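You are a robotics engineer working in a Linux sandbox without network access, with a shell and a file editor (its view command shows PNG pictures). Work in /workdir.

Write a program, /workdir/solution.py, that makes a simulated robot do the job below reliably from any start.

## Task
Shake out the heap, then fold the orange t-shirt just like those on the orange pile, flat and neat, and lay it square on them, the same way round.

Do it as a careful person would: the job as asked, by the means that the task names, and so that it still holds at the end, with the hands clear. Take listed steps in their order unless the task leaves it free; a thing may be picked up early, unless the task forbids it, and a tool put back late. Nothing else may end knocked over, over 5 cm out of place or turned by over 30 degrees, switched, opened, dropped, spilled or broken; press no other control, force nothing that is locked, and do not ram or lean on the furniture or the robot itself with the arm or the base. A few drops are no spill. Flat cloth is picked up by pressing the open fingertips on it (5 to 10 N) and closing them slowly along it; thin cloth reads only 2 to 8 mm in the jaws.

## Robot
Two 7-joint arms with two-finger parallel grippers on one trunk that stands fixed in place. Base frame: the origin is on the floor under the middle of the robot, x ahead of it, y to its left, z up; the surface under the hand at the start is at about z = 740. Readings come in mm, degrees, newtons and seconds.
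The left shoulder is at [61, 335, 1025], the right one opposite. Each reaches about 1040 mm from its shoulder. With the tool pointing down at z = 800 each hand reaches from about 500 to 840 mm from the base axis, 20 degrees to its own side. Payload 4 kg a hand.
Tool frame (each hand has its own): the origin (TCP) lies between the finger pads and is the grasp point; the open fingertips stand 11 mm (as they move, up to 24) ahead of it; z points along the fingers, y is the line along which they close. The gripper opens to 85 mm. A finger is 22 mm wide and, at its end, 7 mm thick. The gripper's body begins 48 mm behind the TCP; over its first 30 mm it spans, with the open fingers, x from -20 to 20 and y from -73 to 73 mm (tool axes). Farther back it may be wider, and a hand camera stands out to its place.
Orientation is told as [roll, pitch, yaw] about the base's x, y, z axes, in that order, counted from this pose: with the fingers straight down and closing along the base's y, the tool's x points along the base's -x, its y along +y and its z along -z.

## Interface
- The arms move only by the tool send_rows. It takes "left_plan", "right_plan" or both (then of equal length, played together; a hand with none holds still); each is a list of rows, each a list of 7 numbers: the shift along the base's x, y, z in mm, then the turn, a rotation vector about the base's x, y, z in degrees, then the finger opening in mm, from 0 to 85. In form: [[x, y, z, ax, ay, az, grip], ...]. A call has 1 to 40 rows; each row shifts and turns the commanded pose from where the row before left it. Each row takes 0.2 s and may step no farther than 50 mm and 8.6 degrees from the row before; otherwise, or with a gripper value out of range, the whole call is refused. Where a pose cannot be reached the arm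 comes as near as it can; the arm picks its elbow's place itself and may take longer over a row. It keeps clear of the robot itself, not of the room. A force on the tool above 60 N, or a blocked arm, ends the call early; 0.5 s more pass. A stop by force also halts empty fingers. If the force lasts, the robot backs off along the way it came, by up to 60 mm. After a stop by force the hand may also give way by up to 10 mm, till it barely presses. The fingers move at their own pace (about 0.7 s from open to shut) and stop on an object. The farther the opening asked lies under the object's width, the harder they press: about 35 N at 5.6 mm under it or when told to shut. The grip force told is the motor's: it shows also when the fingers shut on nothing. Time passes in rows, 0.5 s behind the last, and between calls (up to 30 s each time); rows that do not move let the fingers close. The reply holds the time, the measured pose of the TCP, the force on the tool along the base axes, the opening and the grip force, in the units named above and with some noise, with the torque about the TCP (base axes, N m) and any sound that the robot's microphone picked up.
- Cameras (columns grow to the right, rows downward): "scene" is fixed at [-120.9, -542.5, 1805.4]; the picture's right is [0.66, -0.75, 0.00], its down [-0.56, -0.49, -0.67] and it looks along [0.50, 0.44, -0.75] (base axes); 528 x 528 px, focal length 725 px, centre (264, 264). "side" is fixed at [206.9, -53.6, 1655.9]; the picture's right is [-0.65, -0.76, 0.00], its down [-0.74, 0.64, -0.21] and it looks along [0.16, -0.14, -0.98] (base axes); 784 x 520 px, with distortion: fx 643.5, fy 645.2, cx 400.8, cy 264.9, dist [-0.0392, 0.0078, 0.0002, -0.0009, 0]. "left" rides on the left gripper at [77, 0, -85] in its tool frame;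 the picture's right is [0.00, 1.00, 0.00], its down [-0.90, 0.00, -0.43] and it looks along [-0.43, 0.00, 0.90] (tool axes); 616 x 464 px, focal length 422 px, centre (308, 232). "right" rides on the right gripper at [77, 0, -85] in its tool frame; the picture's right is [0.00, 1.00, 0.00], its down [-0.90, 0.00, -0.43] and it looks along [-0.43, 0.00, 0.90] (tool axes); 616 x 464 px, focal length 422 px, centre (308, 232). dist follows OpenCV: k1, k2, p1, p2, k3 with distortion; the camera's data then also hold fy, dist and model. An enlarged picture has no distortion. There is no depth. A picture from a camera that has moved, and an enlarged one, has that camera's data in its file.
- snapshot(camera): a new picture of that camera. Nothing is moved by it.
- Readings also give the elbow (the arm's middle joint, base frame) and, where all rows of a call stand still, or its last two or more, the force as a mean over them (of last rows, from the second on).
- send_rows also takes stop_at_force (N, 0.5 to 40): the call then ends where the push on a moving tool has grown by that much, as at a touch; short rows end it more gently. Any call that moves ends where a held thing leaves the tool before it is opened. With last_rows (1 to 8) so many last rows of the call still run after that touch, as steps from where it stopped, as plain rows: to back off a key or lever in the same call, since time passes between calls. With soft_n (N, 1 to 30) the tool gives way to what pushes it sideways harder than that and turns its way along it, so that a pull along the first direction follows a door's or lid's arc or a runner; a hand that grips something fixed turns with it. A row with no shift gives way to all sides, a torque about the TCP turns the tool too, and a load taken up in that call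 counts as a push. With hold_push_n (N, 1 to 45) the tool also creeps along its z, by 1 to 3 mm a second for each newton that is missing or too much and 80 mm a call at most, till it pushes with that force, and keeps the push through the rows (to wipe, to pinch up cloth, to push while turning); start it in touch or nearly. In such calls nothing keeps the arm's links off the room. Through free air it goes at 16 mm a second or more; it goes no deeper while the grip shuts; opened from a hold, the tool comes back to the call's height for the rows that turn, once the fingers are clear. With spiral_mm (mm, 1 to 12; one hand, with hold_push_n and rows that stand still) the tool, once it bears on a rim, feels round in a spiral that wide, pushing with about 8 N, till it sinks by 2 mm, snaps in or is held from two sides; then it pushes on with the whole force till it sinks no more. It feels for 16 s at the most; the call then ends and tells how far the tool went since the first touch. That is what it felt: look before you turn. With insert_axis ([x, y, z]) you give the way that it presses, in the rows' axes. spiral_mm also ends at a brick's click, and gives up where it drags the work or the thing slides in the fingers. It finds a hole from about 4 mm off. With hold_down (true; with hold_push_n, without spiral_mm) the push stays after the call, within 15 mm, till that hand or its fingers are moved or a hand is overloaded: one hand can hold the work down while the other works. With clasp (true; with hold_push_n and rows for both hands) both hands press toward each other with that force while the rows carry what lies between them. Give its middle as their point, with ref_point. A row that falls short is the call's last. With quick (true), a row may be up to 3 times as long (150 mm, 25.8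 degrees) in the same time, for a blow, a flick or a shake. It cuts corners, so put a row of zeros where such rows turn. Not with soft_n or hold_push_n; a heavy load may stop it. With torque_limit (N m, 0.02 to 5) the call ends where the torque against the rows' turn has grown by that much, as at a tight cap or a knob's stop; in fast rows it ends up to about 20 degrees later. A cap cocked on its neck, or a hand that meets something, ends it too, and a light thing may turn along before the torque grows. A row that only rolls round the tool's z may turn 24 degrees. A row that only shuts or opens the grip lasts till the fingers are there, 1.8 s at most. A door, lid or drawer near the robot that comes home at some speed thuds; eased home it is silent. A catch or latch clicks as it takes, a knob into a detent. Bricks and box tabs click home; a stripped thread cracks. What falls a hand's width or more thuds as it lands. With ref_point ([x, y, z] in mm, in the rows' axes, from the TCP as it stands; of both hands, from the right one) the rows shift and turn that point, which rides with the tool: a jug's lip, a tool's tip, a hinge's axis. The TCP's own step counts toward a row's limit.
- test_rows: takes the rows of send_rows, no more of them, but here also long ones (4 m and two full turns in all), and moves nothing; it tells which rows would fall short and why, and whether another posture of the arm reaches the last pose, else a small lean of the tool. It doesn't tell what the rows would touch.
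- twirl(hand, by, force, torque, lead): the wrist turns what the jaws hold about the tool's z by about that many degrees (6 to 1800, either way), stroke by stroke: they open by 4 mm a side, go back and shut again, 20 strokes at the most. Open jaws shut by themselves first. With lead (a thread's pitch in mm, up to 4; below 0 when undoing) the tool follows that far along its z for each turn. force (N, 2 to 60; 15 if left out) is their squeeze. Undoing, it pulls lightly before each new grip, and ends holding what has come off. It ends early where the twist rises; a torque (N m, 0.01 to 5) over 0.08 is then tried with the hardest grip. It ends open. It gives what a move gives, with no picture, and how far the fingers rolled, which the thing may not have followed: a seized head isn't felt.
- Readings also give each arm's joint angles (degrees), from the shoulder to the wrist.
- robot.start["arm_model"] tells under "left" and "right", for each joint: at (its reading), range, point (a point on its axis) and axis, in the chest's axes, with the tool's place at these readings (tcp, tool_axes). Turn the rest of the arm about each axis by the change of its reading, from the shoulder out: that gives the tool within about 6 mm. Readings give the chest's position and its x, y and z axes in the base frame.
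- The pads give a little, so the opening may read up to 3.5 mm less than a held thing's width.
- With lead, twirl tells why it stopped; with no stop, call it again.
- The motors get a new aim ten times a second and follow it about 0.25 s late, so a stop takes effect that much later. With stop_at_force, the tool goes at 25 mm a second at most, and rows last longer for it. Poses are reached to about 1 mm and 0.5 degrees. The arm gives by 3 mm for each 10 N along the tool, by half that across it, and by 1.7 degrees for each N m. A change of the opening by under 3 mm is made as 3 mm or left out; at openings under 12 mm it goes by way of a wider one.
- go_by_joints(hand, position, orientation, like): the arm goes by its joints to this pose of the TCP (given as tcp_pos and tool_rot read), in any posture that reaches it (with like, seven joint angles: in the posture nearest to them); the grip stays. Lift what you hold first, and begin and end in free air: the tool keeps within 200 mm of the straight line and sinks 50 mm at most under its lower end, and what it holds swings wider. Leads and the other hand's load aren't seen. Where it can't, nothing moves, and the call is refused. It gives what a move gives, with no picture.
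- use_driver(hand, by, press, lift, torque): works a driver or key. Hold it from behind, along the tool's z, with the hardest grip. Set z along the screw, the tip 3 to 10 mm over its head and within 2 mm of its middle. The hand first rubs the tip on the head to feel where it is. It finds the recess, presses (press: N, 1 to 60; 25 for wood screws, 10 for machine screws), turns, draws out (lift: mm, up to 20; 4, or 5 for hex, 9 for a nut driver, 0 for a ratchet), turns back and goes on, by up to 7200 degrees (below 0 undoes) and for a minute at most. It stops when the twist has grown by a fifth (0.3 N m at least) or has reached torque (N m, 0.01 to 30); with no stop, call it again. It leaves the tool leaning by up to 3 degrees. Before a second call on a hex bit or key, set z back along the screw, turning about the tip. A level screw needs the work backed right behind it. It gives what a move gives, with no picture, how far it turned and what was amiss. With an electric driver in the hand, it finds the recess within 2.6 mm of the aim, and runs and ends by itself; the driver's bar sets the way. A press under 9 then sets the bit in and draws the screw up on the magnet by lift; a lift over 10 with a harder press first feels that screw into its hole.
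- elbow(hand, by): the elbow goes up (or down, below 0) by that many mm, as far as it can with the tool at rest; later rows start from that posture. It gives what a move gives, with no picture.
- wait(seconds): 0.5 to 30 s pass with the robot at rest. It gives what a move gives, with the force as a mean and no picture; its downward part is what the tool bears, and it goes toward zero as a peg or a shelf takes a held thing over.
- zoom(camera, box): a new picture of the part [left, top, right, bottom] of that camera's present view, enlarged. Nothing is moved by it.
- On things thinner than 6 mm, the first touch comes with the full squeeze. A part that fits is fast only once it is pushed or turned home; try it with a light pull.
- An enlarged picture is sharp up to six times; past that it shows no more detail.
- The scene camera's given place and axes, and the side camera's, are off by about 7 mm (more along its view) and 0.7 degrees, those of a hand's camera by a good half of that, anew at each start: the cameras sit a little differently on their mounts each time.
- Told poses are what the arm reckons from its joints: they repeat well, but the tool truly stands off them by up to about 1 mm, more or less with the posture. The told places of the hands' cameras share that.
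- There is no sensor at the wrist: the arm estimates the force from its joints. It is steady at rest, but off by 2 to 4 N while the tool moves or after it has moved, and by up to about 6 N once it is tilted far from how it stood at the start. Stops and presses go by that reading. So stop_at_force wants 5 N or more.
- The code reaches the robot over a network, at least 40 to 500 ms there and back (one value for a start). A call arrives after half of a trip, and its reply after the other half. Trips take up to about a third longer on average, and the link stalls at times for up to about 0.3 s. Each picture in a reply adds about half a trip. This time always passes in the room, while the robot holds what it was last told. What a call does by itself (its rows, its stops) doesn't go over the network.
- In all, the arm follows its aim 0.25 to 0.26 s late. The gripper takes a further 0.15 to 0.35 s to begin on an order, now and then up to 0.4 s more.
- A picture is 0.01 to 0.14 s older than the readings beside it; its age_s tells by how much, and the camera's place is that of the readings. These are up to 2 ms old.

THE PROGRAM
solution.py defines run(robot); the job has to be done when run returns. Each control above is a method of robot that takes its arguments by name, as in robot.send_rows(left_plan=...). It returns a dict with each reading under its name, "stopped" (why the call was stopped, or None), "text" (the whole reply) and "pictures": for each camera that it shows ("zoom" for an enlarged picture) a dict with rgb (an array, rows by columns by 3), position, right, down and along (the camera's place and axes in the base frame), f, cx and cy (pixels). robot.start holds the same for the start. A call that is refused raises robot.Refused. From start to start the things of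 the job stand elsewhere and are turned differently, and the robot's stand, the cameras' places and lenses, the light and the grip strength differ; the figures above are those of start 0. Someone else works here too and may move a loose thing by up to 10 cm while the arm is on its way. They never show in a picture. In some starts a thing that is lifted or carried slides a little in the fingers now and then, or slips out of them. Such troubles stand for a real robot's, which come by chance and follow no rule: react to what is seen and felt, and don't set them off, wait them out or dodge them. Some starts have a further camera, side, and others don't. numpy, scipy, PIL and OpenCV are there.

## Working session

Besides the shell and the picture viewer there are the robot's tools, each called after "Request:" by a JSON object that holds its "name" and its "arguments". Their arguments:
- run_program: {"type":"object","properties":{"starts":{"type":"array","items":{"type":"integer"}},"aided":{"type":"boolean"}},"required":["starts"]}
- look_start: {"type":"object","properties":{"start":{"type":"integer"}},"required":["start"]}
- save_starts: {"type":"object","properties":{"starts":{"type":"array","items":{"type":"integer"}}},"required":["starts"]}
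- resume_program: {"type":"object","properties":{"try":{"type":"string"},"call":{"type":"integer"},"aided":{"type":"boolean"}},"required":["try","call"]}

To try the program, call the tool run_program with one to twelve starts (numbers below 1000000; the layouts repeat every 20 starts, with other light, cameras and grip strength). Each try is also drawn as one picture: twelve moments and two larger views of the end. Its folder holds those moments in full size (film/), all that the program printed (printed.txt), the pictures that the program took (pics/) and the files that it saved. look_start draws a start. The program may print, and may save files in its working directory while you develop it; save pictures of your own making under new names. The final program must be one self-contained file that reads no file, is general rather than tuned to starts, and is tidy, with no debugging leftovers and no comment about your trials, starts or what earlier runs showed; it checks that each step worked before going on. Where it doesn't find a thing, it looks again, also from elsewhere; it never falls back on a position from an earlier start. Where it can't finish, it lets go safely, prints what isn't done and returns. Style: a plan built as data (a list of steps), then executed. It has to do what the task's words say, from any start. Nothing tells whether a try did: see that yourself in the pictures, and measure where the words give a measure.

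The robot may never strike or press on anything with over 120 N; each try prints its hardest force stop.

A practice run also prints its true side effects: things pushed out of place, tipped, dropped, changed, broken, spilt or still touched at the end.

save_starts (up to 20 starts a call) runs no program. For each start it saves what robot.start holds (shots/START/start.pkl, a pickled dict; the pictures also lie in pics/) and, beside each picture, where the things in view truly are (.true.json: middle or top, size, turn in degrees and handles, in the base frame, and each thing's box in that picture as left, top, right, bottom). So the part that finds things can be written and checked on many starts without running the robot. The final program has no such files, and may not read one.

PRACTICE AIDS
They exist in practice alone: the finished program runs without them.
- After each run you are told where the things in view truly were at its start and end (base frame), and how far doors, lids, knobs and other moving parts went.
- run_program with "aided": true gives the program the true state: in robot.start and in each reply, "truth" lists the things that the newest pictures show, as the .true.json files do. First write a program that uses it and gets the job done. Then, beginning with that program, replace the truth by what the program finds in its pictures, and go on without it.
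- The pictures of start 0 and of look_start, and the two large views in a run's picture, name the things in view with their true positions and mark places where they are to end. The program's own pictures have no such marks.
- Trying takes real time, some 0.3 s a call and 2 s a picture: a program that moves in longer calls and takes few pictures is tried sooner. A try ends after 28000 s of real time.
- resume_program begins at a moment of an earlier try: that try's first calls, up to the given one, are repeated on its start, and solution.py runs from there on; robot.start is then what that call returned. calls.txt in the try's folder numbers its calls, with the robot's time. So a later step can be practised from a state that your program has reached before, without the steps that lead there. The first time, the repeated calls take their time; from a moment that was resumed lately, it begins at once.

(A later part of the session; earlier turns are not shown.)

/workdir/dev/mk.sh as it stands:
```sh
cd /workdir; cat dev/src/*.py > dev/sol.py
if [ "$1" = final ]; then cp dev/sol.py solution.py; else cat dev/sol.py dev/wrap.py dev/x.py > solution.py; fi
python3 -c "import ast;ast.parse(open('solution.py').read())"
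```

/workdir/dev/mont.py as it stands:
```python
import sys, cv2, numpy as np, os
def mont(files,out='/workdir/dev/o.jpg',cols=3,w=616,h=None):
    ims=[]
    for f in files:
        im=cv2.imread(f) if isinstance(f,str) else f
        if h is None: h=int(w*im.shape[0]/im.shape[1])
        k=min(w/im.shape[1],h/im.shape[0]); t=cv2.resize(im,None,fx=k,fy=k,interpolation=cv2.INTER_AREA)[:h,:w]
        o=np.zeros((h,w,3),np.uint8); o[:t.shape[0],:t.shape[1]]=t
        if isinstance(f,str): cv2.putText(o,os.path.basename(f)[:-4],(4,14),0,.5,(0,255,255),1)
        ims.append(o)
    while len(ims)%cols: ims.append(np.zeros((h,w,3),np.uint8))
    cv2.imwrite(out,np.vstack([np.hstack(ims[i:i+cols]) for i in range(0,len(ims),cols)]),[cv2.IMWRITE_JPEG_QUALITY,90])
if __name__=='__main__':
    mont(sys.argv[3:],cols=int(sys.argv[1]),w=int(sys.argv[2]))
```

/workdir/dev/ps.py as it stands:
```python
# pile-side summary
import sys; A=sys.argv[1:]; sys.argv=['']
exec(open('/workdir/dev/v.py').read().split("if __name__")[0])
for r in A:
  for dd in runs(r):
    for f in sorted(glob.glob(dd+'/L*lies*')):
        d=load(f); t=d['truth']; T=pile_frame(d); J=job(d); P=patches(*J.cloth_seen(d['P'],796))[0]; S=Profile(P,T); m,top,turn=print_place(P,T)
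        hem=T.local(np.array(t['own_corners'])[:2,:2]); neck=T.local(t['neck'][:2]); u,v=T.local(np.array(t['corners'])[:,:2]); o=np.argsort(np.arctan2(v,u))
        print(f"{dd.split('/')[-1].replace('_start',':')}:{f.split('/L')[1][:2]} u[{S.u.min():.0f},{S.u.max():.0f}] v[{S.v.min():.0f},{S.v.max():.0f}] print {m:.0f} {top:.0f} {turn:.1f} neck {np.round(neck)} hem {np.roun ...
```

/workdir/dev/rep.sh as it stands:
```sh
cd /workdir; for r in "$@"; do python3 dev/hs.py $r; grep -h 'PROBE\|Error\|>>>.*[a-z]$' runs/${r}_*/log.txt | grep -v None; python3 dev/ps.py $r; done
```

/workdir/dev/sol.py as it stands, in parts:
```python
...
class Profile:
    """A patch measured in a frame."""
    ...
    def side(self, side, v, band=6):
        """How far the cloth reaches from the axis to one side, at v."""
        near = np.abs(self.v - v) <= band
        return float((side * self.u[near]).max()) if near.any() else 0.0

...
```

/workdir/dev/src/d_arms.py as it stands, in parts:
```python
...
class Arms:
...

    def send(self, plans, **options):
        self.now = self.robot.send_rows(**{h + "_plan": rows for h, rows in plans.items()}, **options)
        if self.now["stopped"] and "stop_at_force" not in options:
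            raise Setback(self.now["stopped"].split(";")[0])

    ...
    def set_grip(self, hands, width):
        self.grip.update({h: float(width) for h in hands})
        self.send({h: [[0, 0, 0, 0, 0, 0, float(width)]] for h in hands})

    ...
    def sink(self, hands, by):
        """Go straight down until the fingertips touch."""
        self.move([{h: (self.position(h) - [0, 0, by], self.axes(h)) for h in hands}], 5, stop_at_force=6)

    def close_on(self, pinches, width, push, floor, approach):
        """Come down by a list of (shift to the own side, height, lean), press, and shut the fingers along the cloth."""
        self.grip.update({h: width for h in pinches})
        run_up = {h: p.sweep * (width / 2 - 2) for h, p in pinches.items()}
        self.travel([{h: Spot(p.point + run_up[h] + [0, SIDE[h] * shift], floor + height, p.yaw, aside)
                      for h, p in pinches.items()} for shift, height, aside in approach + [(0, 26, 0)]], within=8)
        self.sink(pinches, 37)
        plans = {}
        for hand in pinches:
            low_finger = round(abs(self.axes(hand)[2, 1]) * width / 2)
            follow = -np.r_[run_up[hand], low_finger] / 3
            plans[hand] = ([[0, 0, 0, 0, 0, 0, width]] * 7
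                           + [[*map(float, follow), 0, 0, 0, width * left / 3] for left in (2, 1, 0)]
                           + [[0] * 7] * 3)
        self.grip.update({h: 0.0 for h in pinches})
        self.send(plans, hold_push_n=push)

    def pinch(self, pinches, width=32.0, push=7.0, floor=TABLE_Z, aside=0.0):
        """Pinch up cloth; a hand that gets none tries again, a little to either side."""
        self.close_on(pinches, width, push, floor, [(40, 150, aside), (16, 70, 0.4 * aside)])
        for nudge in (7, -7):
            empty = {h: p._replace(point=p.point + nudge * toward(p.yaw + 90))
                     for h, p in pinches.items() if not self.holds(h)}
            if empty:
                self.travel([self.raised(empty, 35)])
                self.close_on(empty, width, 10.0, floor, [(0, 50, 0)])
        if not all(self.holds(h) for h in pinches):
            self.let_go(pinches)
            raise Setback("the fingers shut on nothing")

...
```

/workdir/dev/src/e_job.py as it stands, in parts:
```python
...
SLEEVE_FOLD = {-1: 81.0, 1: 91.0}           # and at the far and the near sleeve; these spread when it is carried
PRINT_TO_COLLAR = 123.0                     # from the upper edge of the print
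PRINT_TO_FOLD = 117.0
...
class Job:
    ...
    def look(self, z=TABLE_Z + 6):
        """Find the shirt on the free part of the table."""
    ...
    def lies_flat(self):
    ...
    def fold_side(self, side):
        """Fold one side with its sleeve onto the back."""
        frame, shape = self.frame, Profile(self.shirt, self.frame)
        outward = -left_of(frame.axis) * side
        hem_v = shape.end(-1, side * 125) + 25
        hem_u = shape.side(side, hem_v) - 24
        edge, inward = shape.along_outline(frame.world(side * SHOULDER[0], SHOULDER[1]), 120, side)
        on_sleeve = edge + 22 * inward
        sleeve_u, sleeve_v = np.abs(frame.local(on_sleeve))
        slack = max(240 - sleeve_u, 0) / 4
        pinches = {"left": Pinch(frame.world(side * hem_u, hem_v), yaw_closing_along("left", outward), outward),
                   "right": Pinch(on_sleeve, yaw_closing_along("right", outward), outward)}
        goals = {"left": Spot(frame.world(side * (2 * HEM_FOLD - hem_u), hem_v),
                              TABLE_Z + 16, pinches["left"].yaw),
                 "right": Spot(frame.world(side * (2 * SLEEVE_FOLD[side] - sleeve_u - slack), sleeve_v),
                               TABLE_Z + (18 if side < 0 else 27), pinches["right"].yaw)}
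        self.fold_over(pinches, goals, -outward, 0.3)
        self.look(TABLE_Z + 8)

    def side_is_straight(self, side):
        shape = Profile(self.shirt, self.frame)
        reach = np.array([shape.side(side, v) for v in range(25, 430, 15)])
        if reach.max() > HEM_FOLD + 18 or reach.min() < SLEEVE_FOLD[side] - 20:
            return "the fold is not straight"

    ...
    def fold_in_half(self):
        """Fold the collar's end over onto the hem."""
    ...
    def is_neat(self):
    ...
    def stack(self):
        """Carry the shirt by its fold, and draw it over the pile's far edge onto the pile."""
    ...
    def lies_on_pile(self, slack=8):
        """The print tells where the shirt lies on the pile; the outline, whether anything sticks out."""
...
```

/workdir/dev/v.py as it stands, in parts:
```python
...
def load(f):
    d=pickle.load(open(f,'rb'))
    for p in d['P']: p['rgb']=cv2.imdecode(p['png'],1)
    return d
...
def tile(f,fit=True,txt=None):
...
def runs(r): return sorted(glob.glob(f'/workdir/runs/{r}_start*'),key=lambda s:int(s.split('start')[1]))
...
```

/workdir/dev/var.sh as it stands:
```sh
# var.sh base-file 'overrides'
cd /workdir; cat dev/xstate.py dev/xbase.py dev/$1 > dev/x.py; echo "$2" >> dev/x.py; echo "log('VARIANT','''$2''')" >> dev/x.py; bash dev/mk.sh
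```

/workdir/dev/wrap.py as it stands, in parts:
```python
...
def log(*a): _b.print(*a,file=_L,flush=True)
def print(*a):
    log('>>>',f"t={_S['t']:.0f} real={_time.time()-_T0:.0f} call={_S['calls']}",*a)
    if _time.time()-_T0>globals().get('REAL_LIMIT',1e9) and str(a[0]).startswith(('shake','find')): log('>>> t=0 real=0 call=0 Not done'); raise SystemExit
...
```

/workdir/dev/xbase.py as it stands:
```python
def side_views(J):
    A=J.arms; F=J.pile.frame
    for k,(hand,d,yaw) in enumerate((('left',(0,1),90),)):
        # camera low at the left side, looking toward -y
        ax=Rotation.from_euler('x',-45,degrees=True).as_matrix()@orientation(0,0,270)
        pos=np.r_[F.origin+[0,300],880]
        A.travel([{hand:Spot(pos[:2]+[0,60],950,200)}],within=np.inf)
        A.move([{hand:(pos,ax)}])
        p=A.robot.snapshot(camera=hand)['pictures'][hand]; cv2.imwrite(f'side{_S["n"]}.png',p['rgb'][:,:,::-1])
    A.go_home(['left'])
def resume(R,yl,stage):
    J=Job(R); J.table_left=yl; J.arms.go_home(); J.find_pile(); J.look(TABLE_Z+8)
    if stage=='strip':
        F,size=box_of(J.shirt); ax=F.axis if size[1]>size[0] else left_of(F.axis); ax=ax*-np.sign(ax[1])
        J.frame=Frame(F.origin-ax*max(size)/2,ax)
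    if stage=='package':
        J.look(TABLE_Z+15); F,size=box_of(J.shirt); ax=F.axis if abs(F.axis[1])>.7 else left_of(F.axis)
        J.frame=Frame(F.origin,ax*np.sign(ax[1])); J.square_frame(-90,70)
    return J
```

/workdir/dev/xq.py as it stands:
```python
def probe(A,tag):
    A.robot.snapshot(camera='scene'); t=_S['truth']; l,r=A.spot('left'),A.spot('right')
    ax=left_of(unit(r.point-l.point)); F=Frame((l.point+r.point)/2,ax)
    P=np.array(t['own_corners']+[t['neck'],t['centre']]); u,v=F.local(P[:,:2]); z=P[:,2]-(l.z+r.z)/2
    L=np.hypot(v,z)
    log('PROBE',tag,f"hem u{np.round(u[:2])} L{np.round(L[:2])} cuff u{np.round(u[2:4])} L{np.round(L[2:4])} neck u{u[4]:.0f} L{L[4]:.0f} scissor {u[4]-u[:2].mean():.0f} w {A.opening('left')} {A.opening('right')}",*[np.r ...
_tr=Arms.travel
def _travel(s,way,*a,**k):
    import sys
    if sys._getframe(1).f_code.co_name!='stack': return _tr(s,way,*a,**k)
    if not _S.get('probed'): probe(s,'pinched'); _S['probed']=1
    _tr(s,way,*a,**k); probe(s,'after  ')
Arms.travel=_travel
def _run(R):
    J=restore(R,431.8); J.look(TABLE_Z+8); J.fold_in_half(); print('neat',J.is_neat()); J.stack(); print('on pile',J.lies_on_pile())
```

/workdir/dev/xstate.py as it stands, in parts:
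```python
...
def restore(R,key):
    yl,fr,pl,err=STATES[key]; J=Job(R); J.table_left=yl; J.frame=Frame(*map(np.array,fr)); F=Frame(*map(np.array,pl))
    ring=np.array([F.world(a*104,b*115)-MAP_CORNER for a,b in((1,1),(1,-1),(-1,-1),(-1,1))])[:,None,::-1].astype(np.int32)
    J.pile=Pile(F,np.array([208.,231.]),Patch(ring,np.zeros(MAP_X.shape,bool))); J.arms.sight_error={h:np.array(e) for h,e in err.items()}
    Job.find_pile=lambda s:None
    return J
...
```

```bash
cd /workdir; python3 - <<'E'
s=open('dev/src/d_arms.py').read()
def rep(a,b):
    global s
    assert a in s,a
    s=s.replace(a,b)
rep('''    def send(self, plans, **options):''','''    def send(self, plans, may_stop=False, **options):''')
rep('''if self.now["stopped"] and "stop_at_force" not in options:''','''if self.now["stopped"] and not may_stop:''')
rep('''for h in hands}], 5, stop_at_force=6)''','''for h in hands}], 5,
                  may_stop=True, stop_at_force=6)''')
rep('''        self.send(plans, hold_push_n=push)
''','''        self.send(plans, may_stop=True, hold_push_n=push)
        if self.now["stopped"]:
            self.set_grip(pinches, 0)
''')
rep('''            if empty:
                self.travel''','''            if empty:
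                self.set_grip(empty, 16)
                self.travel''')
open('dev/src/d_arms.py','w').write(s)
s=open('dev/src/e_job.py').read()
rep("sleeve_u - slack), sleeve_v),","sleeve_u - slack), sleeve_v - SLEEVE_DROP),")
rep("PRINT_TO_COLLAR = 123.0","SLEEVE_DROP = 28.0\nPRINT_TO_COLLAR = 123.0")
open('dev/src/e_job.py','w').write(s)
E
cat > dev/mkstate.py <<'E'
# python3 dev/mkstate.py key run_start  -> state at the last lay flat
import sys,pickle,glob,re,numpy as np
key,d=sys.argv[1:3]; f=sorted(glob.glob(f'/workdir/runs/{d}/L*lay_flat*'))[-1]; D=pickle.load(open(f,'rb')); t=D['pile']; a=np.radians(t['yaw']+90)
st=(D['yl'],([0,0],[0,-1]),([float(x) for x in t['centre'][:2]],[float(np.cos(a)),float(np.sin(a))]),{h:[float(x) for x in e] for h,e in D['err'].items()})
s=open('/workdir/dev/xstate.py').read(); open('/workdir/dev/xstate.py','w').write(s+f"STATES[{key!r}]={st!r}\n")
print(f,D['call']); print([l[:60] for l in open(f'/workdir/runs/{d}/log.txt') if '>>>' in l and 'lay flat: done' in l])
E
python3 dev/mkstate.py s102 037_start102; python3 dev/mkstate.py s111 037_start111
python3 - <<'E'
s=open('/workdir/dev/xq.py').read()
s=s[:s.index('def _run')]+'''def _run(R):
    J=restore(R,KEY); J.look(); print('flat',J.lies_flat())
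    for side in(-1,1): J.fold_side(side); print('side',J.side_is_straight(side))
    S=Profile(J.shirt,J.frame); log('PROBE strip',[(v,round(S.side(1,v)),round(S.side(-1,v))) for v in (20,130,235,300,360,420)])
    J.fold_in_half(); print('neat',J.is_neat()); J.stack(); print('on pile',J.lies_on_pile())
'''
open('/workdir/dev/xs.py','w').write(s)
E
bash dev/var.sh xs.py 'KEY="s102"; SLEEVE_DROP=28'
```

```text
/workdir/runs/037_start102/L13_lay_flat.pkl 148
['>>> t=345 real=971 call=149 lay flat: done\n']
/workdir/runs/037_start111/L19_lay_flat.pkl 265
['>>> t=722 real=2036 call=266 lay flat: done\n']
```

Request:
{"name": "resume_program", "arguments": {"try": "037_start102", "call": 149, "aided": true}}

```text
start 102: the program ran to its end; ended at 457 s after 48 calls; force stops 0; side effects: none; picture: runs/051_start102/film.png
truly, at the start (base frame, mm): orange t-shirt middle [436.0, -118.0, 775.0], its own corners (two of the hem, then the upper outer ends) [[355.0, -113.0, 742.0], [431.0, -95.0, 741.0], [453.0, -216.0, 741.0], [375.0, -45.0, 743.0]], the middle of its top edge [527.0, -171.0, 741.0], 17% lying open; folded orange t-shirt middle [376.0, -552.0, 771.0], turned -82.0 degrees; folded orange t-shirt middle [388.0, -542.0, 750.0], turned -85.0 degrees
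truly, at the end (base frame, mm): orange t-shirt middle [494.0, -119.0, 748.0], its own corners (two of the hem, then the upper outer ends) [[475.0, 119.0, 754.0], [511.0, 111.0, 746.0], [427.0, -221.0, 758.0], [548.0, -177.0, 752.0]], the middle of its top edge [506.0, -342.0, 742.0], 48% lying open; folded orange t-shirt middle [376.0, -552.0, 771.0], turned -82.0 degrees; folded orange t-shirt middle [388.0, -542.0, 750.0], turned -85.0 degrees
y", line 544, in pinch
    raise Setback("the fingers shut on nothing")
<run_path>.Setback: the fingers shut on nothing

t 456.5
```

```bash
cd /workdir; bash dev/var.sh xs.py 'KEY="s102"; SLEEVE_DROP=0'
```

```text
(no output)
```

Request:
{"name": "resume_program", "arguments": {"try": "037_start102", "call": 149, "aided": true}}

```text
start 102: the program ran to its end; ended at 468 s after 51 calls; force stops 0; side effects: club tee is still touched; picture: runs/052_start102/film.png
truly, at the start (base frame, mm): orange t-shirt middle [436.0, -118.0, 775.0], its own corners (two of the hem, then the upper outer ends) [[355.0, -113.0, 742.0], [431.0, -95.0, 741.0], [453.0, -216.0, 741.0], [375.0, -45.0, 743.0]], the middle of its top edge [527.0, -171.0, 741.0], 17% lying open; folded orange t-shirt middle [376.0, -552.0, 771.0], turned -82.0 degrees; folded orange t-shirt middle [388.0, -542.0, 750.0], turned -85.0 degrees
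truly, at the end (base frame, mm): orange t-shirt middle [513.0, -86.0, 855.0], its own corners (two of the hem, then the upper outer ends) [[500.0, -82.0, 742.0], [536.0, -100.0, 751.0], [454.0, -69.0, 815.0], [566.0, -87.0, 856.0]], the middle of its top edge [535.0, -39.0, 742.0], 9% lying open
 line 475, in travel
    raise Setback("a hand fell short of its aim")
<run_path>.Setback: a hand fell short of its aim

t 467.8
```

```bash
cd /workdir; sed -i "s/ | grep -v None; / | grep -v None | sed 's,\\\\[ *-*[0-9]* *-*[0-9]* *-*[0-9]*\\\\] \\\\[.*,,' | sed 's,w [0-9. ]*$,,'; /" dev/rep.sh; bash dev/rep.sh 051 052; cat > dev/st.py <<'E'
import sys; A=sys.argv[1:]; sys.argv=['']
exec(open('/workdir/dev/v.py').read().split("if __name__")[0])
T=[]
for r in A:
    for d in runs(r):
        F=sorted(glob.glob(d+'/L*')); S=[f for f in F if 'fold_side' in f][-2:]+[f for f in F if 'in_half' in f][-1:]+[f for f in F if 'lies_on' in f][-1:]
        T+=([tile(f,txt=r) for f in S]+[np.zeros((640,640,3),'u1')]*4)[:4]
mont(T,cols=4,w=400)
E
python3 dev/st.py 051 052
```

```text
PROBE strip [(20, 89, 95), (130, 95, 99), (235, 94, 95), (300, 89, 93), (360, 84, 89), (420, 80, 80)]
052:102 rot   1.6 slide [  3. -11.] size 198x239 fill 0.90 skew  1.3 print  17 -1.7 fold-print 126 neck -3->[ 17. 111.] hem [-25.   6.] [94. 84.] top 781 KEY="s102"; SLEEVE_DROP=0
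PROBE strip [(20, 89, 91), (130, 90, 91), (235, 88, 89), (300, 86, 87), (360, 85, 88), (420, 87, 86)]
PROBE pinched hem u[-25.  10.] L[180. 168.] cuff u[-61.  58.] L[104.  67.] neck u16 L194 scissor 23 
```

View /workdir/dev/o.jpg

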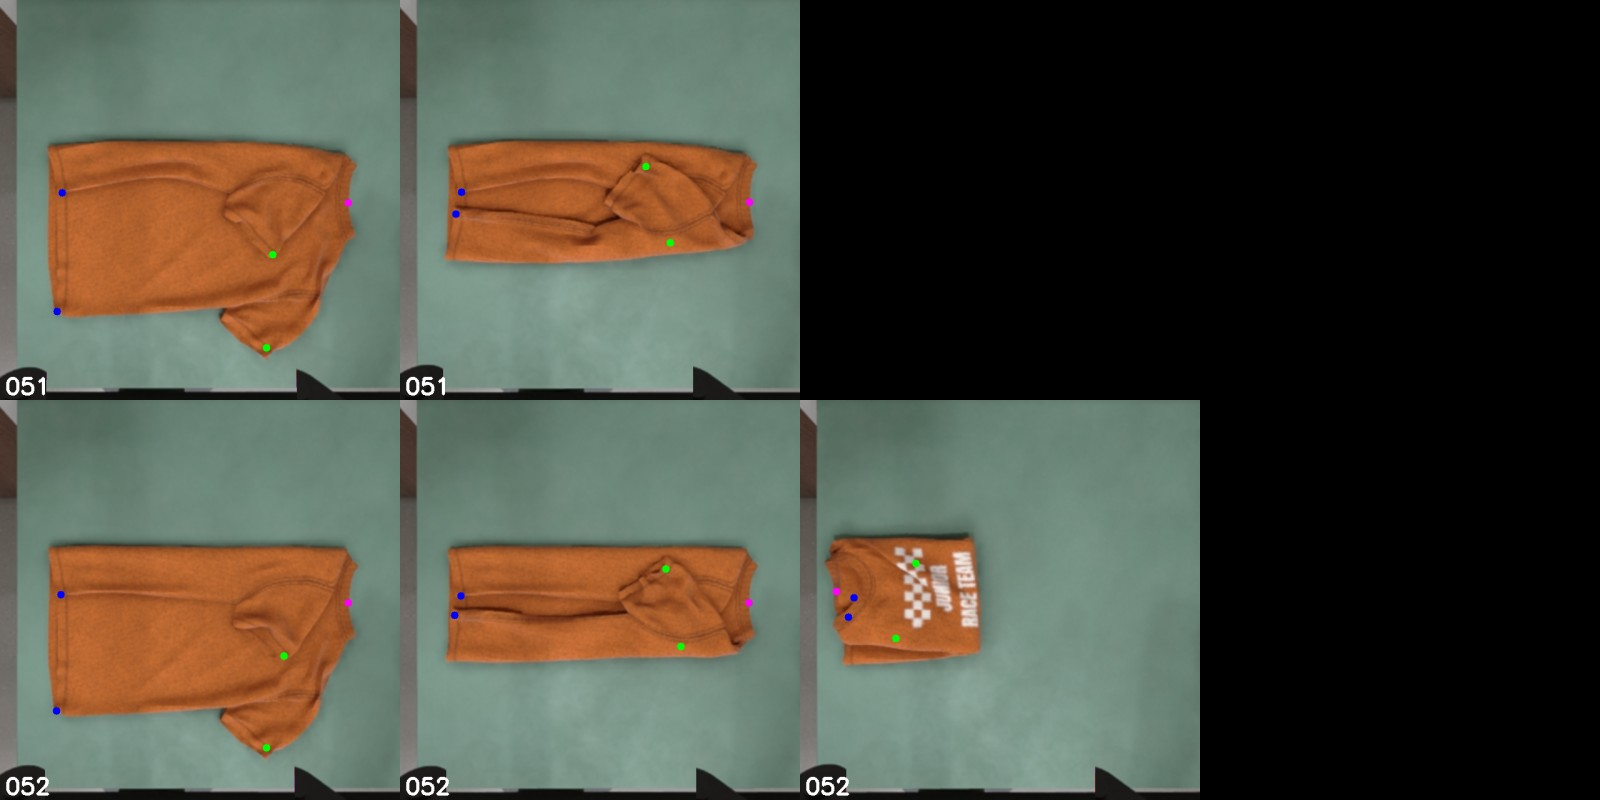

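```bash
cd /workdir; grep '^#' runs/052_start102/log.txt | tail -1 | cut -c1-700;  grep '^#' runs/049_start32/log.txt | grep '_travel<stack' | head -1| cut -c1-700; grep '^#' runs/051_start102/log.txt | grep 'close_on<pinch<fold_over<fold_in' | grep -v 'travel\|sink' | sed 's/ j\[[^]]*\]//g; s/ r=[0-9]*//' | cut -c1-200
```

```text
#51  travel<_travel<stack t=467.8 r=223  | l [424 -88 959] [   0    0 -178] F[0.1, -0.5, -0.4] w7.6 j[ 20  54 -69  68  48  88 -82] | r [586 -95 975] [  -9   -4 -177] F[1.5, 2.1, -1.1] w6.8 j[ 25  40  13  62 -18  80  -9] ['left hand out of reach, approached as far as the arm can: row 9 (row 9: the arm would meet the other arm; short by 21.0 mm and 0.0 degrees)']
#25  travel<_travel<stack t=498.5 r=129  | l [ 425  -41 1027] [   0   -1 -178] F[1.5, 2.3, -1.6] w6.9 j[ 40  31  -8  68   4  82 -50] | r [ 582  -44 1029] [ -16    9 -177] F[0.4, 0.0, 0.2] w6.0 j[ 17  31 -10  72  -6  64 -19] 
#36  close_on<pinch<fold_over<fold_in_half t=432.0  | l [ 422 -288  767] [  4   4 163] F[-0.2, -1.4, 7.6] w0.0 | r [ 583 -267  767] [   0    0 -161] F[2.8, -2.8, 7.2] w1.6 
#41  close_on<pinch<fold_over<fold_in_half t=441.8  | l [ 420 -296  765] [  5   5 164] F[-0.4, -2.4, 10.1] w0.0 
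#46  close_on<pinch<fold_over<fold_in_half t=451.5  | l [ 425 -283  767] [  3   4 163] F[0.4, -2.2, 10.1] w0.0 
```

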